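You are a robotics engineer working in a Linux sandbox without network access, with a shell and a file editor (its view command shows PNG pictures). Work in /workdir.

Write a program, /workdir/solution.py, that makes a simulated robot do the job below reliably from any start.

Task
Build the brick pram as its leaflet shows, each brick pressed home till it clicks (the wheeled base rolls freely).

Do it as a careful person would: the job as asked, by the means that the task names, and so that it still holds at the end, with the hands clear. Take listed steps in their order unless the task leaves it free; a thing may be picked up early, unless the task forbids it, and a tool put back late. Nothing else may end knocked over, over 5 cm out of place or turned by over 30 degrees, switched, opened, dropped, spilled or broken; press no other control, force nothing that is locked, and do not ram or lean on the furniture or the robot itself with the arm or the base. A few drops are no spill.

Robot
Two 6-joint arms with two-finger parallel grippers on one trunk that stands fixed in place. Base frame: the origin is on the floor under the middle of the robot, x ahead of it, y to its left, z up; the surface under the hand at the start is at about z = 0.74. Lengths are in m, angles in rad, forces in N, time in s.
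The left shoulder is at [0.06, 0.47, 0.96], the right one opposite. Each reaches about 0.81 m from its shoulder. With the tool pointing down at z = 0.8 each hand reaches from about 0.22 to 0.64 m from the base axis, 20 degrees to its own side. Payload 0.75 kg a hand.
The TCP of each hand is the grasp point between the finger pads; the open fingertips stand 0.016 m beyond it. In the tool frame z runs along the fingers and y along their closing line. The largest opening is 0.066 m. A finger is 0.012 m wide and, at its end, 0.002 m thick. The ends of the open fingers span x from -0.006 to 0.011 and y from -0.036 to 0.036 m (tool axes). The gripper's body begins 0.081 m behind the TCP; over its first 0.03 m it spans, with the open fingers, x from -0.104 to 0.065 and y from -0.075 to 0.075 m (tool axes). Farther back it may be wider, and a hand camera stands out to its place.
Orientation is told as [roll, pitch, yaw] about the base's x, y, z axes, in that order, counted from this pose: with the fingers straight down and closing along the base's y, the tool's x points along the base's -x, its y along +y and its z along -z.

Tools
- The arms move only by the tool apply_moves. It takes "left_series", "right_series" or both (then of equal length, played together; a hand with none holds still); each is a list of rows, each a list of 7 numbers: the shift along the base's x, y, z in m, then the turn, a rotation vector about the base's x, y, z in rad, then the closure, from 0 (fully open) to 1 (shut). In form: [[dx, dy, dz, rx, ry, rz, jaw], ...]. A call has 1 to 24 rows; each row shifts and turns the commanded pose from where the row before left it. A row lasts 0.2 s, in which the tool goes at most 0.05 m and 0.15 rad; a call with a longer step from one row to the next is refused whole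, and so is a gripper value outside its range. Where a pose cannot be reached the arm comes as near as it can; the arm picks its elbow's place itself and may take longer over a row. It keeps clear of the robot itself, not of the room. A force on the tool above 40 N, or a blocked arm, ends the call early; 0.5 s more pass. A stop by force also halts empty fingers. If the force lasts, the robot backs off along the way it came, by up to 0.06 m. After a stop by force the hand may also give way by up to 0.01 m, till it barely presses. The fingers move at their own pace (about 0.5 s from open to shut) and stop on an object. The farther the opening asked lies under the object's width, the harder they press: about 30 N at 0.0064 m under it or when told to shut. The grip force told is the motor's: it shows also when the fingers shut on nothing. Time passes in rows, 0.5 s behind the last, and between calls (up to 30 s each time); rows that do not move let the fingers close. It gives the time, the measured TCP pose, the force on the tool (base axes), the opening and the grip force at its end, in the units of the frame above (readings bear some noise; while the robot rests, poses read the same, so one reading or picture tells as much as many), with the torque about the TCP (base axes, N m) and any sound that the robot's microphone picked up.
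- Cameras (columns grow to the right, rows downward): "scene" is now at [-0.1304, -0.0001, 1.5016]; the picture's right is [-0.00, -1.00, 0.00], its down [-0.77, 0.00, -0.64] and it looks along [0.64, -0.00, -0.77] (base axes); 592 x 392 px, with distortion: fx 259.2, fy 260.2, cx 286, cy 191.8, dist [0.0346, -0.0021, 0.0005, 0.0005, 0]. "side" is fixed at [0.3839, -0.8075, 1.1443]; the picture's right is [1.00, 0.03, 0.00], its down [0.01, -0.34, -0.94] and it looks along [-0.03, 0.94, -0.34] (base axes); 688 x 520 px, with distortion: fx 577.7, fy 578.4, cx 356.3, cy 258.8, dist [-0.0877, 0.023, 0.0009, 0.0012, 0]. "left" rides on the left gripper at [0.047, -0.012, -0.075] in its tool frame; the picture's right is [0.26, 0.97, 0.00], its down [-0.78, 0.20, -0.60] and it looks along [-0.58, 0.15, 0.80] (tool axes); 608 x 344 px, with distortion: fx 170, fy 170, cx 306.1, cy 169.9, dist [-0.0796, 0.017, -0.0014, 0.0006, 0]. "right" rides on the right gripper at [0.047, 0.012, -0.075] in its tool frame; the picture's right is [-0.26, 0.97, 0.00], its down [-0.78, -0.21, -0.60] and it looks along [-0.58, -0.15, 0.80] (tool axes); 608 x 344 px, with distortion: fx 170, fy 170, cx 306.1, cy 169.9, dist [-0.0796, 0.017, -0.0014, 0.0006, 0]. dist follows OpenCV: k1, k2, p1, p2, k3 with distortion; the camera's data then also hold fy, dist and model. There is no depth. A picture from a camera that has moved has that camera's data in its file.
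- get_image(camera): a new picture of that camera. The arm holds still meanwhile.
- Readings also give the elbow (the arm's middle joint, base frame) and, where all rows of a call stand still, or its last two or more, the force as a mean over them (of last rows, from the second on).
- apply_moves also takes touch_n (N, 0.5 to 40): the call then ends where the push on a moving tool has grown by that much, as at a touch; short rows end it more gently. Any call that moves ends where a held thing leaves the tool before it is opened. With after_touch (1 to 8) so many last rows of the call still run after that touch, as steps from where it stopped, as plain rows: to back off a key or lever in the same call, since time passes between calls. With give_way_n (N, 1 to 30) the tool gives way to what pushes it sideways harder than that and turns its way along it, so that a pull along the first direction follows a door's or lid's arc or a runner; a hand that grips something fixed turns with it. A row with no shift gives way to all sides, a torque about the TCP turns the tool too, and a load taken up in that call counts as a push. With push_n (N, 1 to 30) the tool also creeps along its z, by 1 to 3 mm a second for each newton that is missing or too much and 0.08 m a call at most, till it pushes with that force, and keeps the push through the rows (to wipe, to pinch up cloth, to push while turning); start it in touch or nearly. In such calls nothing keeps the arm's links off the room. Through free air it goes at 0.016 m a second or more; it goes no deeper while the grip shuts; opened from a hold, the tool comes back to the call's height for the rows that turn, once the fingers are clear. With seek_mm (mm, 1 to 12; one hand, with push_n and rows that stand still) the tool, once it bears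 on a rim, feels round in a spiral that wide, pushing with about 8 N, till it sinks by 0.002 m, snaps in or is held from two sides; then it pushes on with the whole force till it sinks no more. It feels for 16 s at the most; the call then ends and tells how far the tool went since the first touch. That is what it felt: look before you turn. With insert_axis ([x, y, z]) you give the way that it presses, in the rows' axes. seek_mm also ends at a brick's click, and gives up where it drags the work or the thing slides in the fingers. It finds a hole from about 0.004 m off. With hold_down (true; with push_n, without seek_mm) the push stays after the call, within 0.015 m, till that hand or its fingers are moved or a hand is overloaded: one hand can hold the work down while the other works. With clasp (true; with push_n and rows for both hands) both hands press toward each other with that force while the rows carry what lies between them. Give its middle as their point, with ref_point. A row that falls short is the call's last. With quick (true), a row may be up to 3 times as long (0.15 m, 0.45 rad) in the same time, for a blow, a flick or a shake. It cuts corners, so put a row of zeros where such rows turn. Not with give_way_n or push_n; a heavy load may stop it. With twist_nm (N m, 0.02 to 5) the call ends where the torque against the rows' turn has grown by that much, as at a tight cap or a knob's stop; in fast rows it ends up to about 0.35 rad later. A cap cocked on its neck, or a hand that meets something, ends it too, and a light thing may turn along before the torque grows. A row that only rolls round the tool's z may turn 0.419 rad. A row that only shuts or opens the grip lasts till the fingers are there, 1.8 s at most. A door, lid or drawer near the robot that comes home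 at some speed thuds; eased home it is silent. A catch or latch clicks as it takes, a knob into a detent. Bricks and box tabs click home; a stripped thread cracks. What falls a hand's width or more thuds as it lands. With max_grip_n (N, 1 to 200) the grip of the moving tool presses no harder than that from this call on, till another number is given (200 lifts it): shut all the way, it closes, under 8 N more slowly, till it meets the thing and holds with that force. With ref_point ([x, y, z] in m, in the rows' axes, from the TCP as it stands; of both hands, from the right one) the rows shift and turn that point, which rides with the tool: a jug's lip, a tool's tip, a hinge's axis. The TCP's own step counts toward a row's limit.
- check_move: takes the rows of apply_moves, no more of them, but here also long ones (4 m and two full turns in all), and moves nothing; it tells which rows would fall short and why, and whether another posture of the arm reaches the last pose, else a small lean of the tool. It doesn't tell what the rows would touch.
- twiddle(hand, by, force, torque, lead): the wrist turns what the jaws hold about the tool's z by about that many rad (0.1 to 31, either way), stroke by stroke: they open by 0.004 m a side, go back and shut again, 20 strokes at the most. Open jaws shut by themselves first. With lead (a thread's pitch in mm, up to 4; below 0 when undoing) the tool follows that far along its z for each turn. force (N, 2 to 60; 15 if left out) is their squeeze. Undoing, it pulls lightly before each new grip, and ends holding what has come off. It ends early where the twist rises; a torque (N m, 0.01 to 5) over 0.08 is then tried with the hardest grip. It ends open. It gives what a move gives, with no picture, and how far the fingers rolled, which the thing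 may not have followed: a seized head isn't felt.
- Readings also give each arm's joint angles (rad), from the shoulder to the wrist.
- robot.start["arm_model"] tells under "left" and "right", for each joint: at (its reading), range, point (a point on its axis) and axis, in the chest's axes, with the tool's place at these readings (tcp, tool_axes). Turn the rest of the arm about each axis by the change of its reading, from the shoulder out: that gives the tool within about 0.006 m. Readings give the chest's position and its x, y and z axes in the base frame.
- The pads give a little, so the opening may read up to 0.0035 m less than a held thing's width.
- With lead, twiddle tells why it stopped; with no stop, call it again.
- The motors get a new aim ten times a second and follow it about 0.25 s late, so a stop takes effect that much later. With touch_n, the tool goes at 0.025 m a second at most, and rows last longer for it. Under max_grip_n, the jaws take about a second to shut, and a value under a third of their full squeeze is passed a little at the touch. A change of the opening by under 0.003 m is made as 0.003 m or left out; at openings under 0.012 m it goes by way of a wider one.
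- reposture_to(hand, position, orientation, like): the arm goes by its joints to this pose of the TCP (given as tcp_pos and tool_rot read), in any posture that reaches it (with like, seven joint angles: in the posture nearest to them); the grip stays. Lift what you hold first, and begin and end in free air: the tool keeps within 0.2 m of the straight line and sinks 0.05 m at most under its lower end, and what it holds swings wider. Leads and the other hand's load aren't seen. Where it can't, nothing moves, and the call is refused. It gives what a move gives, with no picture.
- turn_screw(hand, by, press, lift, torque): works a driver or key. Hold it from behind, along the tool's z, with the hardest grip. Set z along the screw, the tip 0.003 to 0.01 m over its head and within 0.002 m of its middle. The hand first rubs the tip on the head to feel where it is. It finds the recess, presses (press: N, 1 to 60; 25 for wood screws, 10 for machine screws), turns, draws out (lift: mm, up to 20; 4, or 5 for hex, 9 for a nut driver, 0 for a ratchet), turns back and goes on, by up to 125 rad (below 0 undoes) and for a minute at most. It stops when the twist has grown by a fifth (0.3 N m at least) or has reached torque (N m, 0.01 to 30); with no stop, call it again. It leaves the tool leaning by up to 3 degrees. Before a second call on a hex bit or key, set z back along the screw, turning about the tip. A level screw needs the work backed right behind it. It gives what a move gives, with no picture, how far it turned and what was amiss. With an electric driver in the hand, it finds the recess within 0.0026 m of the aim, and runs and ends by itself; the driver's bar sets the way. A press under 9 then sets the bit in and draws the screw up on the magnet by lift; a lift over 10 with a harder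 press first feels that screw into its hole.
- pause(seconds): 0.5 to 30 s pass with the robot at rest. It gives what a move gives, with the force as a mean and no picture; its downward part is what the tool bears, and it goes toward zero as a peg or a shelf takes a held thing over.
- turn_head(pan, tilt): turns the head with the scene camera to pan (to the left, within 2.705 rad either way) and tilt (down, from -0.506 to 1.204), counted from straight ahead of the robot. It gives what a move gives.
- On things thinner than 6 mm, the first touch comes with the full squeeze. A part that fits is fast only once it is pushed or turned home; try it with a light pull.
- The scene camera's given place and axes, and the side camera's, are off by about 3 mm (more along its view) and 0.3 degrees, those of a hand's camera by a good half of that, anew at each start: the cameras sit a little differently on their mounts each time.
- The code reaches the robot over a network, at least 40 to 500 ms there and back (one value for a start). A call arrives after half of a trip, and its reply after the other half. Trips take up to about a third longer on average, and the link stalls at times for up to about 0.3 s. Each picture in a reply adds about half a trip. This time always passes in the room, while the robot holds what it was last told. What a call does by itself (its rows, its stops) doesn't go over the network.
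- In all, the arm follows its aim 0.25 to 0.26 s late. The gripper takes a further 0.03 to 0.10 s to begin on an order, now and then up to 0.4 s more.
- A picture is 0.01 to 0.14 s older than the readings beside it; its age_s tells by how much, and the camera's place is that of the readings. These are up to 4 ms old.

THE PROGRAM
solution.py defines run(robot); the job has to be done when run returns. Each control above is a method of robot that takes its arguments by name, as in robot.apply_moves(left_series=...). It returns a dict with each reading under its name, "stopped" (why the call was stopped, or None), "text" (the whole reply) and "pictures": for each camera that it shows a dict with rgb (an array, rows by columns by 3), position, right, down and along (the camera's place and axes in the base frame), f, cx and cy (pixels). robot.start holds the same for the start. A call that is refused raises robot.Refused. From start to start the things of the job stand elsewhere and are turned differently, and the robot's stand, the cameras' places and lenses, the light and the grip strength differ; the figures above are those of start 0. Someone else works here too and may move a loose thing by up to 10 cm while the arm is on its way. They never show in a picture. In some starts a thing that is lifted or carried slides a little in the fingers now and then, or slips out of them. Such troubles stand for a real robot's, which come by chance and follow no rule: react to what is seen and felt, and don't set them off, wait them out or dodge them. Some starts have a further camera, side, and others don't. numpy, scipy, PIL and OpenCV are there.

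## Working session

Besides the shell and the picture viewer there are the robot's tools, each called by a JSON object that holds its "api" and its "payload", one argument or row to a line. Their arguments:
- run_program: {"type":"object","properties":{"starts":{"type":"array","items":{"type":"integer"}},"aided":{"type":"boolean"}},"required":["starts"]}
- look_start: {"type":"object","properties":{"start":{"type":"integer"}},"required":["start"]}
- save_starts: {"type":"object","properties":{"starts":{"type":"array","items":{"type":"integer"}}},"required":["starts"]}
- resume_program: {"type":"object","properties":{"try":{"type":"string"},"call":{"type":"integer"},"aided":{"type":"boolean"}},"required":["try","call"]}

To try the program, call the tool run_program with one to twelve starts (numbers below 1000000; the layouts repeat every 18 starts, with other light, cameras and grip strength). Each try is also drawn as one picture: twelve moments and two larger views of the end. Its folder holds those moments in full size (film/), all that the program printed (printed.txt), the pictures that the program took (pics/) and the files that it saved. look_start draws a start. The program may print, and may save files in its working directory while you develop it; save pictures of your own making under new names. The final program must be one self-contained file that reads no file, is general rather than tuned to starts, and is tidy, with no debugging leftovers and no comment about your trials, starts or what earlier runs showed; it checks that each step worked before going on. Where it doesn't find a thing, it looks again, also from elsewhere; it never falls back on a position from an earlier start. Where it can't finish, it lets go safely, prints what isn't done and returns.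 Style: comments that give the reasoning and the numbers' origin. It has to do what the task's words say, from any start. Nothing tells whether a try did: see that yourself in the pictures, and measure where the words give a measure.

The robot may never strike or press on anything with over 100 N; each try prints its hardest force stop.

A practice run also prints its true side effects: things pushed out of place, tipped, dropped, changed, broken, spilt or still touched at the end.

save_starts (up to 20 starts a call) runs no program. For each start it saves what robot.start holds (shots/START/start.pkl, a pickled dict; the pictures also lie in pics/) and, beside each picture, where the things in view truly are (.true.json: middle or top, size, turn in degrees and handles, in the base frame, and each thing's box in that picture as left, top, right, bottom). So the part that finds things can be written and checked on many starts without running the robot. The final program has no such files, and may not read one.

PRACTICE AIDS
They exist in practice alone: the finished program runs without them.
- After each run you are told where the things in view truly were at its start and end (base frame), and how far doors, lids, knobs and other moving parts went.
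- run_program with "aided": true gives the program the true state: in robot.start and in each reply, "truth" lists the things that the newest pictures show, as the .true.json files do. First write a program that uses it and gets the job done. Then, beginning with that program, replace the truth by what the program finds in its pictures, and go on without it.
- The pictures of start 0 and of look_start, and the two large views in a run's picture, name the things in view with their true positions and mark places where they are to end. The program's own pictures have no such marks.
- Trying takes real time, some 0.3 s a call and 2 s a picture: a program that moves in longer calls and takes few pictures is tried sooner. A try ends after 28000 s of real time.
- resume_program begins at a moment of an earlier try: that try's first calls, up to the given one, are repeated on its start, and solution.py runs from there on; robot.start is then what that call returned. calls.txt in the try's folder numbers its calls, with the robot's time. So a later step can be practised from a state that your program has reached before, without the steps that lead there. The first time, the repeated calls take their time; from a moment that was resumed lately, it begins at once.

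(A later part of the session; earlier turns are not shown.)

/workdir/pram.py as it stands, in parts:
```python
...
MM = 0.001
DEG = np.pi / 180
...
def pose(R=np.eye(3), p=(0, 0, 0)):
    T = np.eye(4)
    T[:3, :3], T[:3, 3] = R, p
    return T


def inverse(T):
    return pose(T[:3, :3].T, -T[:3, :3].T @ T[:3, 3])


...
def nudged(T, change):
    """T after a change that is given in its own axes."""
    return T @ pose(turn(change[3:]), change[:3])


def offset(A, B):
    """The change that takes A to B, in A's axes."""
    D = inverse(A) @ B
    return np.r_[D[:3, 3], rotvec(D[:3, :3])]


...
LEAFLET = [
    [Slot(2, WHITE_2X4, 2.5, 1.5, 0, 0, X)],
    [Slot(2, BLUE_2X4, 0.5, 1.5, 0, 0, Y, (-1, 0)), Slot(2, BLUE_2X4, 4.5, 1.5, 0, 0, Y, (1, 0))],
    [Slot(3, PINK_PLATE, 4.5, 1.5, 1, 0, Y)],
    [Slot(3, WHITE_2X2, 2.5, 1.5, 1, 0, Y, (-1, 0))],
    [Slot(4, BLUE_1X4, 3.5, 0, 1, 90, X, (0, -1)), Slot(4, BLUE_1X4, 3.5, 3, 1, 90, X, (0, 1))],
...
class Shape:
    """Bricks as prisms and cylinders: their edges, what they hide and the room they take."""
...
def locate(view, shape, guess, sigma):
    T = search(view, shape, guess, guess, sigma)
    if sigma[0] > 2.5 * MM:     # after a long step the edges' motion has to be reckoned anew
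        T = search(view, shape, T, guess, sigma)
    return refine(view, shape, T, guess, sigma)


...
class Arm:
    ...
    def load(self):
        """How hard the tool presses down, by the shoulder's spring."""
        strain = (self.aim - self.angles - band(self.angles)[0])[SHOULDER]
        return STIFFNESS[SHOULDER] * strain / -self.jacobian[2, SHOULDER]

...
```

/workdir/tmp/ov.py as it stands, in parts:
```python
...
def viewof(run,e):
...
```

```bash
cd /workdir && cat src/h_skills.py
```

```text
# ---------------------------------------------------------------------------------------------
# Picking up and putting down
# ---------------------------------------------------------------------------------------------

CARRY_HEIGHT = 0.04     # over the loose bricks, yet so low that one that slips stays near


def tolerance(x, y, z, *angles):
    """From millimetres and degrees."""
    return np.r_[np.array([x, y, z]) * MM, np.array(angles) * DEG]


def find_again(view, shapes, T):
    """The pose of a known thing, with one of these shapes, within a few centimetres of T."""
    fits = []
    for shape in shapes:
        for guess in (spot(view, shape, T, np.arange(-15, 16, 5) * DEG, 0.035).pose, T):
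            seen = locate(view, shape, guess, spread(6 * MM, 4 * DEG))
            fits.append((support(view, shape, seen), seen))
    found, seen = max(fits, key=lambda fit: (fit[0] - 0.3).sum())
    if found.mean() < 0.4:
        raise Setback("it is not where it was")
    return seen


def identify(view, item, kinds, level, slant):
    """From afar, bricks of one colour look alike and a fallen one like an upright one.  From
    close by, the colour suggests what lies there and the edges decide, as gloss can wash a
    colour out.  Gives the kind, its pose as seen and the level pose that it was sought from."""
    foot, guesses = pose(p=(*item.middle()[:2], level)), []
    for kind in dict.fromkeys(kinds):
        for rest in rests(kind):
            span = 360 // len(symmetries(kind)) if abs(rest[2, 2]) > 0.9 else 360
            for first in range(0, span, 90):
                yaws = np.arange(first, min(span, first + 90), 15) * DEG
                guesses.append((kind, spot(view, SHAPES[kind], foot @ rest, yaws, 0.03)))
    least = max(0.6 * max(sighting.score for _, sighting in guesses), 20)
    guesses = [(kind, spot(view, SHAPES[kind], sighting.pose, np.arange(-9, 10, 3) * DEG, 0.006).pose)
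               for kind, sighting in guesses if sighting.score > least] + [(item.kind, item.pose)]
    fits = []
    for kind, guess in guesses:
        seen = locate(view, SHAPES[kind], guess, spread(6 * MM, slant))
        found, colour = support(view, SHAPES[kind], seen), spot(view, SHAPES[kind], seen, [0], MM)
        if found.mean() > 0.6 and colour.fill > -0.4:
            likely = 1 if guess[2, 2] > 0.9 else 0.4       # few bricks have fallen over
            fits.append((likely * (found - 0.6).sum() + 0.02 * colour.score, kind, seen, guess))
    return max(fits, key=lambda fit: fit[0])[1:] if fits else None


class Approach:
    """Guides the empty hand to the planned grip on a thing."""

    def __init__(self, table, plan, shape, T):
        self.table, self.hand, self.grip = table, plan.hand, plan.grip
        self.shape, self.pose = shape, T
        # A brick on the board's edge or loose on the pram may lie aslant, and then tells nothing
        # of where down is.
        sides = [table.inside_board(corner) for corner in apply(T, shape.corners())]
        self.level = (min(sides) > 3 * MM or max(sides) < -3 * MM) and plan.item is not table.rider
        # A level frame between the fingertips: x toward the camera, y along the closing line.
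        self.tips = pose(turn(Y * -self.grip.tilt) @ np.diag([1, -1, -1]), TIP)

    def goal(self, height=0.0):
        return self.pose @ self.grip.tool @ self.tips @ pose(p=Z * height)

    def go(self, height, pace=0.012):
        self.hand.travel(self.goal(height) @ inverse(self.tips), pace=pace)

    def sight(self, height, again=True):
        if again:
            view = self.hand.look()
            self.pose = self.hand.track(view, self.shape, self.pose, self.level)
            if support(view, self.shape, self.pose).mean() < 0.4:
                raise Setback("it is no longer where it was")
        return self.goal(height), self.tips

    def come_near(self):
        """Goes to 3 cm over the thing."""
        hand = self.hand
        if hand.closure:
            hand.open_to(FULL_OPENING)
        near = self.goal(self.grip.entry + 0.03) @ inverse(self.tips)
        path = [moved(near, Z * 0.05), near]
        if hand.stretch(path[0]) > 0.595:
            path[0][:3, 3] -= 0.03 * unit(hand.kinematics.wrist(near) * (1, 1, 0))
        hand.travel(*path)

    def settle(self):
        """Goes to just over the studs."""
        above = self.grip.entry + STUD_HEIGHT + 4 * MM
        for _ in range(5):
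            self.go(above)
            miss, _ = self.hand.miss(*self.sight(above))
            if (np.abs(miss) < tolerance(3, 2.2, 3, 2.5, 3, 3)).all():
                return
        raise Setback("the hand does not settle over it")


class Pickup(Approach):
    """Takes a loose brick or the pram."""

    def __init__(self, table, plan):
        self.item, self.is_pram = plan.item, plan.item is table.pram
        thing = (table.pram, table.pram_pose) if self.is_pram else (plan.item.shape, plan.item.pose)
        super().__init__(table, plan, *thing)

    def run(self):
        hand, grip = self.hand, self.grip
        self.come_near()
        view = hand.look()
        if self.is_pram or self.item.inspected:
            seen = find_again(view, [self.shape], self.pose)
        else:
            seen = self.inspect(view)
        self.pose = hand.register(seen, self.pose, self.level)
        self.settle()
        if grip.opening < FULL_OPENING:
            hand.open_to(grip.opening)
        else:
            self.thread()
        self.go(0, pace=0.004)
        self.sight(0)
        depth = 0.8 if grip.entry < 6 * MM else 1.3
        if not hand.line_up(lambda again: self.sight(0, again), 0,
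                            tolerance(2, 3, depth, 2.5, 3, 4), 4):
            raise Setback("the fingers do not get down beside it")
        miss, _ = hand.miss(self.goal(), self.tips)
        hand.open_to(0)
        if abs(hand.width + MM - grip.width) > 3 * MM:      # the pads give by about 1 mm
            raise Setback("the fingers did not close on it")
        # The pads have centred it and set it square to their closing line.
        hand.held = nudged(self.tips, -miss * (1, 0, 1, 0, 1, 0)) @ inverse(self.tips) \
            @ inverse(grip.tool)
        hand.rise(CARRY_HEIGHT + BOARD_Z - self.table.level(self.pose[:3, 3]))
        self.table.rider = None if self.item is self.table.rider else self.table.rider

    def inspect(self, view):
        """Looks whether the brick is what and where the survey took it to be.  Gives its pose."""
        item = self.item
        kinds = [slot.kind for slot in self.table.missing() if slot.kind.colour == item.kind.colour]
        fit = identify(view, item, kinds, self.table.level(item.middle()),
                       (4 if self.level else 7) * DEG)
        if fit is None:
            self.table.phantoms.append(item)
            raise Setback("it is not where it was")
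        kind, seen, resting = fit
        seen, resting = min(((seen @ same, resting @ same) for same in symmetries(kind)),
                            key=lambda pair: -np.trace(pair[0][:3, :3].T @ item.pose[:3, :3]))
        as_planned = kind == item.kind and np.linalg.norm(offset(item.pose, seen)[3:]) < 30 * DEG
        found = Item(kind, resting, inspected=True)
        found.pose = moved(resting, (item.middle() - found.middle()) * (1, 1, 0))
        self.table.items[self.table.items.index(item)] = self.item = found
        if not as_planned:
            raise Setback(f"from close by it is a {kind.name} that lies otherwise")
        self.pose = found.pose
        return seen

    def thread(self):
        """Across four studs the open fingers have only 1.2 mm to spare on each side."""
        inside, drop = self.grip.entry - 2 * MM, 5 * MM
        for _ in range(6):
            self.hand.line_up(lambda again: self.sight(inside, again), drop,
                              tolerance(2, 0.5, 1.6, 1.2, 2.5, 1.8), 6)
            miss, _ = self.hand.miss(self.goal(inside), self.tips)
            self.hand.sink(self.goal(), self.tips, miss[2] + 1.5 * MM)
            miss, _ = self.hand.miss(*self.sight(inside))
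            if miss[2] < 0.8 * MM and abs(miss[1]) < 1.8 * MM:
                return
            self.go(inside + drop)
            self.sight(inside)
        raise Setback("the fingers do not get over its ends")


def check_hold(hand, grip):
    if hand.width < grip.width - 4 * MM:
        hand.held = None
        raise Setback("it slipped out of the fingers")


def let_go(hand, opening):
    hand.ease()
    hand.open_to(opening)
    hand.held, hand.docked = None, False
    hand.rise(0.03)


def put_down(hand, grip, goal):
    """Sets the held thing on the board, by feel, as its height there is known only roughly."""
    tool = goal @ inverse(hand.held)
    here = hand.tool
    height = max(here[2, 3], tool[2, 3] + CARRY_HEIGHT)
    hand.travel(moved(here, Z * (height - here[2, 3])), moved(tool, Z * (height - tool[2, 3])),
                pace=0.025)
    hand.travel(moved(tool, Z * 10 * MM), pace=0.012)
    for _ in range(8):
        check_hold(hand, grip)
        hand.travel(moved(hand.tool, Z * -4 * MM), pace=0.003)
        if hand.load() > 4:
            break
    let_go(hand, grip.opening)


# ---------------------------------------------------------------------------------------------
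# Fitting a brick
# ---------------------------------------------------------------------------------------------

# Studs enter a brick only within about 0.45 mm of the right place; it then drops by 0.9 mm.
CATCH, DROP = 0.45 * MM, 0.9 * MM
# The camera's error in the brick's place along the pram is 0.4 mm or so, anew for each grip.
ERRORS = np.linspace(-1.5, 1.5, 61) * MM
LIKELIHOODS = np.exp(-0.5 * (ERRORS / (0.45 * MM)) ** 2)


def catches(error):
    """The chance that the studs catch a brick that is so far off."""
    return 0.8 * np.exp(-(error / CATCH) ** 4)


class Fitting:
    """Takes the held brick to its slot and presses it home."""

    def __init__(self, table, plan):
        self.table, self.hand, self.grip, self.slot = table, plan.hand, plan.grip, plan.slot
        self.shape = SHAPES[plan.slot.kind]
        self.pram_pose = table.pram_pose
        # Turns the brick's frame so that it has the pram's axes when the brick is in place.
        self.square = pose(plan.goal[:3, :3].T @ table.pram_pose[:3, :3])
        self.likelihoods = LIKELIHOODS.copy()
        self.clicks = plan.hand.clicks
        # Heights are seen up to 1.3 mm off, so they are judged against that seen on the studs.
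        self.touched_at = STUD_HEIGHT

    def seat(self, height=0.0, aside=(0, 0)):
        return self.pram_pose @ pose(p=self.slot.pose[:3, 3] + (*aside, height))

    def carried(self):
        return self.hand.held @ self.square

    def gap(self):
        return offset(self.seat(), self.hand.tool @ self.carried())

    def clicked(self):
        return self.hand.clicks > self.clicks

    def sunk(self):
        return self.gap()[2] < self.touched_at - STUD_HEIGHT / 2

    def see_brick(self, view, sigma):
        hand = self.hand
        check_hold(hand, self.grip)
        view.screens = [(self.table.pram, self.pram_pose, 0)]
        seen = locate(view, self.shape, hand.tool @ hand.held, sigma)
        hand.held = inverse(hand.tool) @ seen
        view.screens = [(self.shape, seen, 0.7 * MM)]
        return seen

    def look(self, touching=False):
        """Measures brick and pram.  A pram that is touched need not stand level."""
        hand, pram = self.hand, self.table.pram
        view = hand.look()
        self.see_brick(view, spread(1.5 * MM, 1.5 * DEG))
        self.pram_pose = locate(view, pram, self.pram_pose, spread(2.5 * MM, 2 * DEG))
        if support(view, pram, self.pram_pose).mean() < 0.6:
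            self.pram_pose = find_again(view, [pram], self.pram_pose)
        level = levelled(self.pram_pose)
        level[2, 3] = BOARD_Z + DECK_HEIGHT
        if not touching:
            self.pram_pose = hand.register(self.pram_pose, level, axes=Z)
        self.table.pram_pose = level

    def run(self):
        self.table.doubtful = self.slot
        self.come_near()
        self.come_down()
        for _ in range(12):
            if not self.line_up():
                continue
            self.touch()
            if self.slide() and self.press():
                return self.leave()
            if not self.lift():
                self.touch()
                self.press()
                return self.leave()
        raise Setback("the brick does not go onto its studs")

    def come_near(self):
        """Carries the brick low as far as it can, then over the pram, and finds that."""
        hand, pram = self.hand, self.table.pram
        self.see_brick(hand.look(), spread(2.6 * MM, 3 * DEG))
        height = max(pram.corners()[:, 2].max() - self.slot.pose[2, 3], 0) + 24 * MM
        over = self.seat(height) @ inverse(self.carried())
        away = (hand.tool[:3, 3] - over[:3, 3]) * (1, 1, 0)
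        path = [moved(over, unit(away) * min(0.1, np.linalg.norm(away))), over]
        if np.linalg.norm(away) > 0.18:
            path.insert(0, moved(over, unit(away) * 0.16 + Z * (hand.tool[2, 3] - over[2, 3])))
        hand.travel(*path, pace=0.03)
        view = hand.look()
        seen = self.see_brick(view, spread(2.6 * MM, 3 * DEG))
        view.blind = np.maximum(view.blind, view.silhouette(self.shape, seen))
        self.pram_pose = hand.register(find_again(view, [pram], self.pram_pose), self.pram_pose)

    def sight(self, place):
        """For Hand.line_up, toward a place that is given from the seat."""
        def sight(again):
            if again:
                self.look()
            return nudged(self.seat(), place), self.carried()
        return sight

    def come_down(self):
        """To just over the neighbours, then past them to just over the studs."""
        berth = self.slot.berth
        for height, aside in ((BRICK + 11 * MM if berth.any() else 17 * MM, 3 * MM),
                              (10 * MM, 1.8 * MM)):
            place = np.r_[berth * aside, height, 0, 0, 0]
            self.hand.travel(nudged(self.seat(), place) @ inverse(self.carried()), pace=0.008)
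            self.look()
            if not self.hand.line_up(self.sight(place), 0, tolerance(1.8, 1.8, 4, 2, 2, 2.5), 7):
                raise Setback("the brick does not settle over its place")

    def side(self):
        """The side of its place on which the brick is set down, away from any neighbour."""
        return np.sign(self.slot.pose[1, 3]) or 1

    def waist(self):
        """How the brick moves over the pram as the waist turns."""
        return self.hand.response(self.seat(), self.carried())[:, WAIST]

    def line_up(self):
        """Along x the brick has to be right before it touches, since the pram then rolls along
        with it; the aim is the place with the best chance after the tries so far."""
        ahead = ERRORS[np.argmax(catches(ERRORS[:, None] - ERRORS) @ self.likelihoods)]
        place = np.array([ahead, self.side() * 1.7 * MM, STUD_HEIGHT, 0, 0, 0])
        place[5] = place[1] * self.waist()[5] / self.waist()[1]
        # A turn may put the outermost studs off by 0.2 mm sideways and by 0.35 mm in height.
        span = np.abs(self.slot.pose[:2, :2] @ (half_size(self.slot.kind)[:2] - 7.5 * MM))
        limits = tolerance(0.25, 0.95, 2.2, 1.2, 1.2, 30)
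        limits[3:] = np.minimum(limits[3:], MM * np.r_[0.35 / span[::-1], 0.2 / span.max()])
        return self.hand.line_up(self.sight(place), 3.6 * MM, limits, 6)

    def touch(self):
        """Lowers the brick till it bears with about 3 N."""
        hand = self.hand
        hand.docked = True
        hand.sink(self.seat(), self.carried(), max(0, self.gap()[2] - STUD_HEIGHT) + 2 * MM)
        hand.bear(2.5, 6)
        self.look(touching=True)
        self.touched_at = min(self.gap()[2], STUD_HEIGHT + MM)

    def slide(self):
        """Slides the brick across the studs, which the waist does at a constant height.  Gives
        whether it dropped in or stuck there."""
        hand, side, waist = self.hand, self.side(), self.waist()[1]
        first = self.gap()
        if catches(first[0] - ERRORS) @ self.likelihoods < 0.06 * self.likelihoods.sum():
            return False
        edge = band(hand.angles)[int(side * waist > 0), WAIST]
        slack = (hand.angles - hand.aim)[WAIST] + edge
        for _ in range(5):
            hand.urge(WAIST, slack - np.clip(self.gap()[1] + side * CATCH * 2, -0.002, 0.002) / waist)
            slack = 0
            self.look(touching=True)
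            gap = self.gap()
            if abs(gap[1]) < 1.6 * CATCH and gap[2] < first[2] - DROP / 2:
                return True
            if side * gap[1] < -1.6 * CATCH:
                self.likelihoods *= 1 - catches((first[0] + gap[0]) / 2 - ERRORS)
                return False
        return abs(gap[1]) < 2 * CATCH

    def lift(self):
        """Raises the brick a little.  Gives whether it came free; if the studs have entered, the
        pram comes along."""
        hand, start = self.hand, self.hand.tool[2, 3]
        hand.ease()
        for wanted in (2 * MM, 4 * MM, 6 * MM):
            for _ in range(6):
                if hand.tool[2, 3] < start + wanted:
                    hand.urge(SHOULDER, -0.004)
            self.look(touching=True)
            if self.gap()[2] > self.touched_at + 1.8 * MM:
                hand.docked = False
                return True
        return False

    def press(self):
        """Presses harder step by step till the click, short of the robot's stop at 40 N.  A stud
        takes up to 4.5 N.  Gives whether the brick went down."""
        hand, start = self.hand, self.hand.read_pose
        for force in range(8, min(42, 14 + 5 * self.slot.studs), 4):
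            if hand.push(start, force):
                raise Setback("the robot stopped the press")
            self.look(touching=True)
            if self.clicked() or hand.force > 33 or self.pram_pose[2, 2] < np.cos(3 * DEG):
                break
        return self.clicked() or self.sunk()

    def leave(self):
        hand, grip = self.hand, self.grip
        home = self.clicked() and self.sunk()
        # Beside a plate the fingertips stand between studs and have little room.
        let_go(hand, grip.width + 3.5 * MM if self.slot.kind.height == PLATE else grip.opening)
        if home:
            self.table.fill(self.slot)


class Review(Approach):
    """Looks after a brick that may have been left on the pram without a click.  If it is in its
    slot, the shut fingers press it home from above, where they cannot slip along it."""

    def __init__(self, table, plan):
        self.slot = plan.slot
        super().__init__(table, plan, table.pram_shapes()[1], table.pram_pose)

    def find_brick(self):
        """The brick's pose in its slot's frame, or None if it is not near there."""
        view, shape = self.hand.look(), SHAPES[self.slot.kind]
        self.pose = self.hand.register(find_again(view, self.table.pram_shapes(), self.pose),
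                                       self.pose)
        view.pose = self.hand.tool @ self.hand.mount
        view.screens = [(self.table.pram, self.pose, 0)]
        seat = self.pose @ self.slot.pose
        fit = identify(view, Item(self.slot.kind, moved(seat, Z * 2 * MM)), [self.slot.kind],
                       seat[2, 3] + STUD_HEIGHT, 4 * DEG)
        return fit and inverse(seat) @ fit[1]

    def in_slot(self, brick):
        return brick[2, 2] > np.cos(8 * DEG) and np.linalg.norm(brick[:2, 3]) < 1.5 * MM

    def run(self):
        table = self.table
        self.come_near()
        brick = self.find_brick()
        if brick is not None and self.in_slot(brick):
            clicked = self.press()
            brick = self.find_brick()
            # A click between two calls goes unheard; that brick is flush and stays silent now.
            if brick is not None and brick[2, 3] < STUD_HEIGHT / (2 if clicked else 3):
                return table.fill(self.slot)
        table.doubtful = None
        if brick is not None:
            table.rider = Item(self.slot.kind, self.pose @ self.slot.pose @ brick, inspected=True)

    def press(self):
        """Gives whether the brick clicked.  The last push is quick enough to get past the
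        robot's stop at 40 N, and ends at 50 N."""
        hand = self.hand
        hand.open_to(0)
        self.settle()
        hand.line_up(lambda again: self.sight(0, again), 6 * MM, tolerance(1, 1.2, 2, 3, 3, 4), 5)
        hand.sink(self.goal(), self.tips, 4 * MM)
        hand.bear(3, 8)
        start, clicks = hand.read_pose, hand.clicks
        for force in (10, 17, 24, 30, 50)[:1 + self.slot.studs // 2]:
            if hand.push(start, force, 0.003 if force < 40 else 0.012) or hand.clicks > clicks:
                break
        hand.ease()
        hand.rise(0.03)
        hand.open_to(FULL_OPENING)
        return hand.clicks > clicks
```

```bash
cd /workdir && cat src/i_main.py tmp/dev.py tmp/ov.py tmp/t.sh tmp/att.py
```

```text
# ---------------------------------------------------------------------------------------------
# The whole job
# ---------------------------------------------------------------------------------------------

MOST_SETBACKS = 12      # without a brick fitted in between


class Builder:
    def __init__(self, robot):
        self.robot = robot
        self.hands = [Hand(robot, "left"), Hand(robot, "right")]
        self.table = Table()
        self.planner = Planner(self.table, self.hands)

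    def survey(self):
        for hand in self.hands:
            if not hand.parked:
                hand.park()
        self.table.survey(View(self.robot.get_image(camera="scene")["pictures"]["scene"]))

    def carry_out(self, plan):
        if self.table.doubtful:
            return Review(self.table, plan).run()
        pickup = Pickup(self.table, plan)
        pickup.run()
        if plan.slot:
            return Fitting(self.table, plan).run()
        put_down(plan.hand, plan.grip, plan.goal)
        if pickup.is_pram:
            self.table.pram_pose = plan.goal
        else:
            pickup.item.inspected = False

    def tidy_up(self, plan):
        """After a setback: puts a held brick back on the board and takes the hand away."""
        hand = plan.hand
        try:
            if hand.held is not None and hand.width > plan.grip.width - 4 * MM and not hand.docked:
                hand.ease()
                hand.rise(0.05)
                put_down(hand, plan.grip, plan.item.pose)
                self.table.doubtful = None
                return
        except Setback as setback:
            print(f"It could not be put back: {setback}.")
        let_go(hand, max(hand.width, plan.grip.opening))

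    def run(self):
        self.robot.turn_head(pan=0.0, tilt=0.98)    # the middle of the table, from the head
        setbacks = 0
        while self.table.missing() and setbacks < MOST_SETBACKS:
            plan = None
            try:
                self.survey()
                plan = self.planner.next_plan()
                if plan is None:
                    self.table.phantoms = []
                    raise Setback("the next brick is not in view or out of reach")
                self.carry_out(plan)
                setbacks = 0 if plan.slot else setbacks + 0.5
            except Setback as setback:
                print(f"Setback at the {self.table.missing()[0]}: {setback}.")
                setbacks += 1
                if plan:
                    kind = BASE if plan.item is self.table.pram else plan.item.kind
                    self.planner.failures.append((plan.hand, kind, plan.grip))
                    self.tidy_up(plan)
        for hand in self.hands:
            if not hand.parked:
                hand.park()
        missing = self.table.missing()
        print("Not fitted: " + ", ".join(map(str, missing)) if missing else "The pram is built.")


def run(robot):
    Builder(robot).run()
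"""dev wrapper: logging around pram.py"""
import sys,pickle,time,traceback,builtins
sys.path.insert(0,'/workdir'); sys.path.insert(0,'/workdir/tmp')
import numpy as np, pram
from pram import *
np.set_printoptions(precision=2,suppress=True,linewidth=220)
LOG=[]; TR=None; CNT=dict(move=0,pic=0,calls=0); STATE={}
def tr(*a): builtins.print(*a,file=TR,flush=True)
def f6(d): return ' '.join('%6.2f'%x for x in np.r_[d[:3]*1e3,d[3:]/DEG])
class Rob:
    def __init__(s,r): s.r=r; s.start=r.start; s.Refused=r.Refused
    def __getattr__(s,n):
        f=getattr(s.r,n)
        def g(**k):
            r=f(**k); CNT['calls']+=1
            if n=='get_image':
                if r.get('heard') or r['text']!='taken': tr('     !!PIC',CNT['calls'],r['text'][:100])
                CNT['pic']+=1; STATE['pic']=r['pictures'][k['camera']]; STATE['truth']=r.get('truth'); STATE['cam']=k['camera']
            else:
                CNT['move']+=1
                ex=[l for l in r['text'].split('\n') if l.strip() and not l.startswith(('left_','right_','chest','head','clock','stops so far','left joints','right joints'))]
                if ex: tr('     !!',CNT['calls'],n,ex)
            STATE['clock']=r.get('clock',STATE.get('clock'))
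            return r
        return g
def wrap(cls,name,pre=None,post=None):
    f=getattr(cls,name)
    def g(*a,**k):
        if pre: pre(*a,**k)
        r=f(*a,**k)
        if post: post(r,*a,**k)
        return r
    setattr(cls,name,g)
def keyof(shape):
    for k,v in SHAPES.items():
        if v is shape: return k.name
    return 'pram' if shape.patches else 'fingers'
_loc=pram.locate
def locate(view,shape,guess,sigma,*a,**k):
    T=_loc(view,shape,guess,sigma,*a,**k)
    STATE['sup_'+('pram' if keyof(shape)=='pram' else 'brick')]=sup=support(view,shape,T).mean() if shape.patches else 0
    LOG.append(('loc',dict(sup=sup,call=CNT['calls'],cam=STATE['cam'],key=keyof(shape),built=[(x.kind.name,x.pose) for x in STATE['B'].table.built],guess=guess,sigma=sigma,T=T,vpose=view.pose,screens=[(keyof(a),b,c) for a,b,c in view.screens],width=STATE.get('w'),tool=STATE.get('tool'))))
    return T
pram.locate=locate
def prelook(h): STATE['w']=h.width; STATE['tool']=h.tool
def postlook(v,h): LOG.append(('look',dict(call=CNT['calls'],side=h.side,angles=h.angles,aim=h.aim,read=h.read_pose,lean=h.lean,bias=h.bias,mount=h.mount,width=h.width,truth=STATE['truth'])))
wrap(Hand,'look',prelook,postlook)
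wrap(Hand,'register',post=lambda r,h,seen,exp,level=True,axes=0:LOG.append(('reg',dict(call=CNT['calls'],side=h.side,angles=h.angles,aim=h.aim,read=h.read_pose,lean=h.lean,bias=h.bias,level=level,T=r,phase=STATE.get('phase')))))
wrap(Hand,'_calibrate',post=lambda r,h,v:tr('   mount',h.side,f6(h.mount_errors[-1])))
def ptrim(h,miss,resp,tol): STATE['q']=h.angles
_step=Arm.step
def step(h,c):
    q=h.angles; _step(h,c); tr('       step',' '.join('%5.1f/%5.1f'%(a*1e3,b*1e3) if a else '     .     ' for a,b in zip(c,h.angles-q)))
Arm.step=step
wrap(Hand,'sink',pre=lambda h,g,c,d:tr('       sink %.1f'%(d*1e3)))
wrap(Arm,'push',post=lambda r,h,s,f,*a,**k:tr('       push',f,'read %.1f'%h.force,'drift %.1f %.1f %.1f'%tuple((h.read_pose[:3,3]-s[:3,3])*1e3)))
wrap(Arm,'urge',post=lambda r,h,j,a:tr('       urge',j,'%.1f'%(a*1e3)))
def psight(r,p,height,again=True):
    if again: tr('    %d pick'%CNT['calls'],f6(offset(p.goal(),p.hand.tool@p.tips)),' lean %.1f %.1f'%tuple(rotvec(p.hand.lean)[:2]/DEG),'sup %.2f'%STATE['sup_pram' if keyof(p.shape)=='pram' else 'sup_brick'])
wrap(Approach,'sight',post=psight)
wrap(Approach,'come_near',post=lambda r,p:tr('    %d near'%CNT['calls'],'entry %.1f'%(p.grip.entry*1e3),'level',p.level,' lean',rotvec(p.hand.lean)/DEG,'bias',p.hand.bias*1e3))
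def plook(r,f,*a,**k): LOG.append(('gap',dict(call=CNT['calls'],slot=(f.slot.kind.name,f.slot.pose),square=f.square,gap=f.gap(),clicks=f.hand.clicks,load=f.hand.load(),side=f.hand.side))); tr('    %d gap '%CNT['calls'],f6(f.gap()),'load %4.1f'%f.hand.load(),' held',f6(offset(inverse(f.grip.tool),f.hand.held)),' tip %.1f %.1f'%tuple(rotvec(f.pram_pose[:3,:3])[:2]/DEG),'sup %.2f %.2f'%(STATE['sup_brick'],STATE['sup_pram']))
wrap(Fitting,'look',post=plook); wrap(Fitting,'come_near',post=plook)
for _n in ('line_up','slide','lift','press'): wrap(Fitting,_n,post=lambda r,f,_n=_n:tr('   ',_n,'->',r))
wrap(Review,'find_brick',post=lambda r,f:tr('   %d find_brick'%CNT['calls'],None if r is None else f6(offset(np.eye(4),r))))
wrap(Fitting,'run',pre=lambda f:STATE.update(phase='fit')); wrap(Pickup,'run',pre=lambda f:STATE.update(phase='pick'))
def pplan(B,plan):
    T=plan.goal@plan.grip.tool
    tr('== call %d real %.0fs: %s %s -> %s tilt %d camside %s stretch %d'%(CNT['calls'],time.time()-STATE['t0'],plan.hand.side,getattr(plan.item,'kind',BASE).name,plan.slot and plan.slot.pose[:3,3]*1e3,round(plan.grip.tilt/DEG),T[:2,0].round(1),plan.hand.stretch(T)*1e3))
wrap(Builder,'carry_out',pre=pplan)
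def psurvey(r,B):
    t=B.table; pickle.dump((LOG,),open('log.pkl','wb'))
    pickle.dump(dict(built=[(i,j) for i,l in enumerate(LEAFLET) for j,x in enumerate(l) if x in t.built],pram_pose=t.pram_pose,doubt=[(i,j) for i,l in enumerate(LEAFLET) for j,x in enumerate(l) if x is t.doubtful],hands=[{k:getattr(h,k) for k in('lean','bias','aim','mount','mount_errors','learnt','closure','board_colour')} for h in B.hands]),open('state_%d.pkl'%CNT['calls'],'wb'))
    if STATE['truth']:
        import tsurvey; tr('  survey',CNT['calls'],tsurvey.check(t,STATE['truth']))
    else: tr('  survey',CNT['calls'],len(t.items),'/',len(t.missing()),t.pram_pose[:2,3]*1e3)
wrap(Builder,'survey',post=psurvey)
def run(robot,stop_after=99,max_setbacks=None,resume=None,tilts=None,doubt=None):
    global TR
    TR=open('trace.txt','w'); STATE['t0']=time.time(); STATE['truth']=None
    if max_setbacks: pram.MOST_SETBACKS=max_setbacks
    def pr(*a):
        tr('>>',*a)
        if not str(a[0]).startswith('Fitted'): builtins.print(CNT['calls'],*a)
    pram.print=pr
    B=STATE['B']=Builder(Rob(robot))
    if tilts:
        rnd=np.random.default_rng(int(abs(robot.start['left_tcp_pos'][0])*1e4))
        def retilt(p):
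            t=list(pram.TILTS); x=rnd.choice(tilts)*DEG; t.sort(key=lambda a:abs(a-x)); pram.TILTS[:]=t
        wrap(Planner,'next_plan',pre=retilt)
    if resume:
        S=pickle.load(open(resume,'rb')); CNT['calls']=int(resume.split('_')[-1][:-4])
        for i,j in S['built']: B.table.fill(LEAFLET[i][j])
        B.table.pram_pose=S['pram_pose']
        for i,j in doubt or S.get('doubt',[]): B.table.doubtful=LEAFLET[i][j]
        for h,d in zip(B.hands,S['hands']): h.__dict__.update(d)
    class Done(Exception): pass
    def chk(b):
        if len(b.table.built)>=stop_after: raise Done
    wrap(Builder,'survey',pre=chk)
    try: B.run()
    except Done: pass
    except Exception: tr(traceback.format_exc()); builtins.print(traceback.format_exc()[-250:])
    finally:
        pickle.dump((LOG,),open('log.pkl','wb')); builtins.print('built',len(B.table.built),CNT,'%.0fs'%(time.time()-STATE['t0']))

def hover(robot):
    """hover over every item and keep what inspect would get"""
    global TR
    TR=open('trace.txt','w'); STATE['t0']=time.time(); STATE['truth']=None
    B=STATE['B']=Builder(Rob(robot)); B.robot.turn_head(pan=0.0,tilt=0.98); B.survey(); out=[]; truth0=STATE['truth']; scene=STATE['pic']
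    t=B.table; rnd=np.random.default_rng(int(abs(robot.start['left_tcp_pos'][0])*1e4))
    for item in list(t.items):
        slots=[s for s in t.missing() if s.kind==item.kind]
        keep=t.pram_pose; plan=None
        P=[Plan(B.planner._cost(h,item.kind,g._replace(tool=same@g.tool),item.pose,item.pose),h,item,g._replace(tool=same@g.tool),item.pose,slots[0]) for h in B.hands for g in slot_grips(slots[0]) for same in symmetries(item.kind)]
        P=[p._replace(cost=p.cost+rnd.random()*0.12) for p in P if p.cost is not None]
        plan=B.planner._first_sound(P)
        if plan is None: builtins.print('no plan',item.kind.name); continue
        pk=Pickup(t,plan); h=plan.hand
        near=pk.goal(pk.grip.entry+0.03)@inverse(pk.tips)
        try:
            if not h.parked: h.rise(0.04)
            h.travel(moved(near,Z*0.03),near); v=h.look()
        except Setback as e: builtins.print(e); continue
        out.append(dict(pic=STATE['pic'],vpose=v.pose,tool=h.tool,width=h.width,board_colour=h.board_colour,kind=item.kind.name,pose=item.pose,board=t.board,level=pk.level,truth=STATE['truth'],truth0=truth0,tilt=plan.grip.tilt,side=h.side))
    pickle.dump((scene,out),open('hover.pkl','wb'))
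"""overlay of logged locate results: ov.py RUN call [call...]"""
import sys,pickle,json,glob,cv2,numpy as np
sys.path.insert(0,'/workdir')
from pram import *
import pram
KINDS={k.name:k for k in list(SHAPES)}
def loadpic(run,call,cam):
    # pics are numbered by call (+offset)
    m=PICS(run)
    f=m[call]
    d=json.load(open(f[:-4]+'.json')) if glob.glob(f[:-4]+'.json') else json.load(open(run+'/pics/000_%s.json'%cam))
    d['rgb']=cv2.imread(f)[...,::-1].copy()
    return d
_P={}
def PICS(run):
    if run not in _P:
        F=[f for f in sorted(glob.glob(run+'/pics/*.png'),key=lambda f:int(f.split('/')[-1].split('_')[0])) if '/000_' not in f]
        C=[int(l.split()[0]) for l in open(run+'/calls.txt') if 'get_image' in l]
        _P[run]=dict(zip(C[len(C)-len(F):],F))
    return _P[run]
def shapeof(e):
    if e['key']=='pram': return Shape([(BASE,np.eye(4))]+[(KINDS[n],p) for n,p in e['built']])
    if e['key']=='fingers': return finger_outline(e['width'])
    return SHAPES[KINDS[e['key']]]
def viewof(run,e):
    v=View(loadpic(run,e['call'],e['cam'])); v.pose=e['vpose']
    if e['key']!='fingers':
        for side in (-1,1):
            wedge=np.vstack([finger_section(e['width'],side,h) for h in (0,62*MM)])
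            for c in (wedge,finger_knuckle(e['width'],side)): fill_hull(v.blind,v.project(e['tool'],c),1)
        v.blind=grown(v.blind,3)
    v.screens=[(shapeof(dict(e,key=k)),b,c) for k,b,c in e['screens']]
    return v
def draw(run,es,S=4,box=None):
    v=viewof(run,es[0]); im=cv2.resize(v.image[...,::-1].astype(np.uint8),None,fx=S,fy=S,interpolation=cv2.INTER_CUBIC); P=[]
    for e,col in zip(es,[(0,255,0),(0,0,255),(255,0,255),(0,255,255)]*9):
        if e['key']=='fingers': continue
        v=viewof(run,e); o=Outline(v,shapeof(e),e['T']); P.append(o.pixels)
        for p in o.pixels: cv2.circle(im,tuple(np.rint((p+0.5)*S-0.5).astype(int)),1,col,-1)
    P=np.vstack(P); c=(P.min(0)+P.max(0))/2; w,h=box or (240,200)
    M=np.float32([[1,0,-int((c[0]-w/2)*S)],[0,1,-int((c[1]-h/2)*S)]])
    im=cv2.warpAffine(im,M,(w*S,h*S)); cv2.putText(im,str(es[0]['call']),(5,25),0,0.8,(0,255,255),2)
    return im
if __name__=='__main__':
    run=sys.argv[1] if sys.argv[1]!='-' else sorted(glob.glob('runs/*'))[-1]
    run=glob.glob(run if '/' in run else 'runs/%s*'%run)[0]
    LOG=pickle.load(open(run+'/log.pkl','rb'))[0]
    calls=list(map(int,sys.argv[2:])); S=4 if len(calls)<=2 else 3
    ims=[draw(run,[e for k,e in LOG if k=='loc' and e['call']==c],S) for c in calls]
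    if len(ims)>1 and len(ims)%2: ims.append(ims[0]*0)
    cv2.imwrite('tmp/a.png',ims[0] if len(ims)==1 else np.vstack([np.hstack(ims[i:i+2]) for i in range(0,len(ims),2)]))
#!/bin/sh
# compact trace: t.sh 024s0 from to [drop]
sh tmp/tr.sh $1 $2 $3 "${4:-step}" | sed -E 's/held.*tip/tip/; s/ sup.*//; s/drift//'
"""one line per attempt: att.py 028s0 [from to]"""
import sys,re,glob
for a in [x for x in sys.argv[1:] if not x.isdigit() or len(x)==3 and x[0]=='0']:
  for R in sorted(glob.glob('runs/'+(a.replace('s','_start') if 's' in a else a+'_*'))):
    nums=[int(x) for x in sys.argv[2:] if x.isdigit() and not (len(x)==3 and x[0]=='0')]
    lo,hi=(nums+[0,99999])[:2] if nums else (0,99999)
    print('--',R); c=0; mode=None; out=''; nl=0
    for l in open(R+'/trace.txt'):
        w=l.split()
        if not w: continue
        if w[0]=='==':
            c=int(w[2]); 
            if out and lo<=c<=hi+300: print(out)
            out=''; mode='line'; nl=0
            if lo<=c<=hi: print('==',c,' '.join(w[5:]).replace('camside','').replace('stretch','')[:70])
        if len(w)>2 and w[1] in('gap','pick'): c=int(w[0])
        if not lo<=c<=hi: continue
        if len(w)>2 and w[1]=='gap':
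            g=[float(x) for x in w[2:8]]; ld=float(w[9])
            if mode=='line': nl+=1
            elif mode=='touch': out='  %d n%d x%.2f r%.1f p%.1f w%.1f y/z/N:'%(c,nl,g[0],g[3],g[4],g[5])+' %.1f/%.1f/%.0f'%(g[1],g[2],ld); mode='slide'; nl=0
            elif mode=='slide': out+=' %.1f/%.1f/%.0f'%(g[1],g[2],ld); last=g
            elif mode=='press': out+=' %.1f'%g[2]; last=g
        if w[0]=='line_up' and w[2]=='True': mode='touch'
        if w[0]=='slide':
            if w[2]=='True': mode='press'; out+=' IN(x%.2f) press'%last[0]
            else: mode='lift'
        if w[0]=='lift': out+=' lift' if w[2]=='True' else ' STUCK'; mode='line' if w[2]=='True' else 'press'
        if w[0]=='!!' and 'click' in l: out+=' CLICK'
        if w[0]=='press': out+=' '+w[2]+' end(%.2f %.2f)'%tuple(last[:2]); mode='lift'
        if w[0]=='lift' and w[2]=='True' or w[0]=='press' and w[2]=='True': print(out); out=''
        if w[0]=='>>' and 'Setback' in l: print(out,l.strip()[-45:]); out=''
```

```bash
cd /workdir && cat > tmp/tanchor.py <<'E'
"""re-fit the held brick at clicks with an anchored prior"""
import sys,pickle,glob,numpy as np
sys.path.insert(0,'/workdir'); sys.path.insert(0,'/workdir/tmp')
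from pram import *
import ov
np.set_printoptions(precision=2,suppress=True,linewidth=200)
def f6(d): return ' '.join('%5.2f'%x for x in np.r_[d[:3]*1e3,d[3:]/DEG])
SL={(s.kind.name,tuple(s.pose[:3,3].round(4))):s for l in LEAFLET for s in l}
OPT={'A':((2.5,0.7,1.5),(0.5,1.5)),'B':((1.5,0.4,0.8),(0.3,1.0))}
res={}
for run in sorted(glob.glob('runs/028*')):
    LOG=pickle.load(open(run+'/log.pkl','rb'))[0]
    anchor=None; lastclicks={'left':0,'right':0}; bl=None; lastgap=None
    for n,(k,e) in enumerate(LOG):
        if k=='reg' and e['phase']=='pick': anchor=None
        if k=='loc' and e['key'] not in('pram','fingers') and e['screens'] and e['width']<0.0645:
            if anchor is None: anchor=inverse(e['tool'])@e['guess']; first=True
            bl=e
        if k=='gap' and anchor is not None:
            if first: lastclicks[e['side']]=e['clicks']; first=False
            if e['clicks']>lastclicks[e['side']]:
                lastclicks[e['side']]=e['clicks']
                slot=SL[(e['slot'][0],tuple(e['slot'][1][:3,3].round(4)))]
                shape=Shape([(slot.kind,pose(slot.pose[:3,:3]))]); v=ov.viewof(run,bl)
                old=bl['T']@e['square']; seat=old@inverse(nudged(np.eye(4),e['gap']))
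                a=bl['tool']@anchor@e['square']
                out='%s %4d %-8s%s old %s'%(run[-1],e['call'],slot.kind.name[:8],'XY'[int(slot.closing[1])],f6(e['gap']))
                out+=' |anc '+f6(offset(seat,a)); res.setdefault('old',[]).append(e['gap']); res.setdefault('anc',[]).append(offset(seat,a))
                for name,((sx,sc,sz),(sr,sp)) in OPT.items():
                    c=slot.closing; sig=np.r_[np.where(c,sc,sx)[:2]*MM,sz*MM,np.where(c,sp,sr)*DEG]
                    T=locate(v,shape,a,sig); g=offset(seat,T); res.setdefault(name,[]).append(g)
                    if name=='A': out+=' |%s %s'%(name,f6(g))
                print(out)
for k,v in res.items(): print(k,f6(np.mean(v,0)),' sd',f6(np.std(v,0)))
E
python3 tmp/tanchor.py; grep -c "click.*click" runs/028*/trace.txt
```

```text
0   96 white 2xX old -0.20 -0.23  0.78  0.01  1.38  0.19 |anc  0.07 -0.14  0.58  0.73  1.11 -0.31 |A -0.09 -0.17  0.79  0.18  1.12  0.11
0  196 blue 2x4Y old -0.36 -0.06 -0.26 -0.32  0.21  0.19 |anc  0.10 -0.04 -1.17  0.07 -0.37  0.34 |A -0.29  0.05 -0.29 -0.02  0.02  0.21
0  436 pink 2x2Y old -0.25  0.09  0.37  0.72 -0.19 -0.01 |anc -0.36  0.19 -0.11  3.89 -1.91  0.06 |A -0.10  0.60  0.24  3.81 -1.11  0.08
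0  535 white 2xY old  0.44  0.16  0.31  1.29 -0.18  0.59 |anc  0.47 -0.22  0.17  0.47 -1.97 -0.39 |A  1.03 -0.16  0.12  0.47 -1.75  0.16
0 1033 blue 1x4X old  0.50 -1.42  0.12 -3.65 -1.36  0.26 |anc  0.05 -1.87 -0.75 -4.39  0.66  0.35 |A -0.25 -2.05 -0.32 -5.16  0.52  0.24
0 1362 red slopY old  0.22 -0.07  0.27 -0.70 -0.13  0.06 |anc  0.12  0.01 -0.33  0.61  0.48 -0.33 |A  0.18  0.31  0.26  0.31 -0.01 -0.17
0 1423 yellow rX old -0.05  0.24  1.66 -0.14  0.49 -3.63 |anc  0.26  0.06 -0.87  0.08 -0.32 -3.62 |A  0.06  0.14 -0.33  0.30 -0.33 -3.62
1   87 white 2xX old -0.41 -0.01  0.48 -0.07  1.26  0.16 |anc -0.11  0.04  0.08  0.27  0.37 -0.08 |A -0.10 -0.00  0.51 -0.05  0.48  0.13
1  340 pink 2x2Y old  0.19  0.19  0.73  0.78 -0.92 -0.08 |anc -0.38  0.13 -0.43  1.72  1.53 -0.66 |A -0.08  0.35  0.53  1.69  0.78 -0.41
1  393 white 2xY old  0.64  0.69  0.94  1.49 -0.91  0.20 |anc  0.57  0.10  0.56  0.15 -1.86 -0.10 |A  0.72  0.17  0.79  0.18 -1.13  0.10
1  448 blue 1x4X old  0.31 -0.19  0.43 -1.02 -0.92  0.02 |anc -0.19  0.63 -0.77  0.20  1.03 -0.09 |A -0.38  0.13  0.20  0.06  0.95 -0.17
1  526 blue 1x4X old -0.01 -1.27 -0.00 -3.08 -0.67  0.08 |anc -0.17  1.59 -0.45  3.78  0.62 -0.27 |A -0.43  1.02  0.05  2.56  0.53 -0.11
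1  595 red 2x4 Y old  0.49 -0.20  0.13 -0.11 -1.01  0.07 |anc  0.24 -0.38 -0.27 -0.69  0.16 -0.30 |A  0.35 -0.34  0.15 -0.50 -0.61  0.06
1  956 yellow rX old -0.34  0.53  0.91 -0.74  0.75  4.62 |anc  0.27 -0.02  0.65 -1.51 -0.43  4.63 |A  0.15  0.42  0.99 -1.16 -0.41  4.63
4   80 white 2xX old -0.26 -0.17  0.70  0.06  0.78  0.22 |anc  0.03 -0.07  0.41  0.71 -0.19  0.11 |A  0.05 -0.14  0.73  0.16 -0.04  0.17
4  416 white 2xY old  0.23  0.19  1.05  1.31 -0.01  0.36 |anc  1.14 -0.01  0.65  1.15 -2.42  0.19 |A  1.00  0.09  0.59  1.12 -2.06  0.33
4  473 blue 1x4X old  0.67 -0.48  0.43 -1.76 -1.73  0.25 |anc -0.50  0.61 -0.63  1.81  1.73 -0.23 |A -0.68  0.56 -0.23  1.01  1.60 -0.07
4 1138 blue 1x4X old  0.52 -1.06  0.74 -1.97 -0.73 -0.21 |anc -0.34 -0.28 -1.60 -0.21  1.76 -0.19 |A -0.45 -0.73  0.22 -1.08  1.66 -0.16
4 1190 red 2x4 Y old  0.49 -0.14 -0.02 -0.42 -0.20  0.21 |anc  0.19 -0.33 -0.71 -1.36  0.93  0.13 |A  0.37 -0.39 -0.00 -1.12  0.16  0.32
4 1243 red 2x4 Y old  0.67 -0.05  0.21  0.37 -1.31  0.15 |anc  0.64 -0.09 -0.75  0.35 -1.90  0.05 |A  0.68 -0.07  0.16  0.34 -1.33  0.14
4 1294 red slopY old  0.07 -0.30  0.12 -0.09  0.13  0.04 |anc  0.06 -0.19 -0.04  0.33  0.25  0.09 |A  0.04 -0.21  0.06  0.19  0.16  0.03
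4 1350 yellow rX old  0.02  0.50  4.38 -1.20 -0.37  2.65 |anc  0.10  0.51  1.61 -0.17 -1.77  2.66 |A  0.30  0.64  1.91 -0.21 -1.72  2.66
old  0.16 -0.14  0.66 -0.42 -0.26  0.29  sd  0.35  0.52  0.92  1.29  0.82  1.36
anc  0.10  0.01 -0.19  0.36 -0.12  0.09  sd  0.37  0.59  0.72  1.65  1.29  1.40
A  0.09  0.01  0.32  0.14 -0.11  0.21  sd  0.45  0.59  0.51  1.61  1.04  1.37
B  0.09  0.04  0.18  0.24 -0.11  0.17  sd  0.47  0.59  0.52  1.64  1.13  1.38
runs/028_start0/trace.txt:0
runs/028_start1/trace.txt:0
runs/028_start4/trace.txt:0
```

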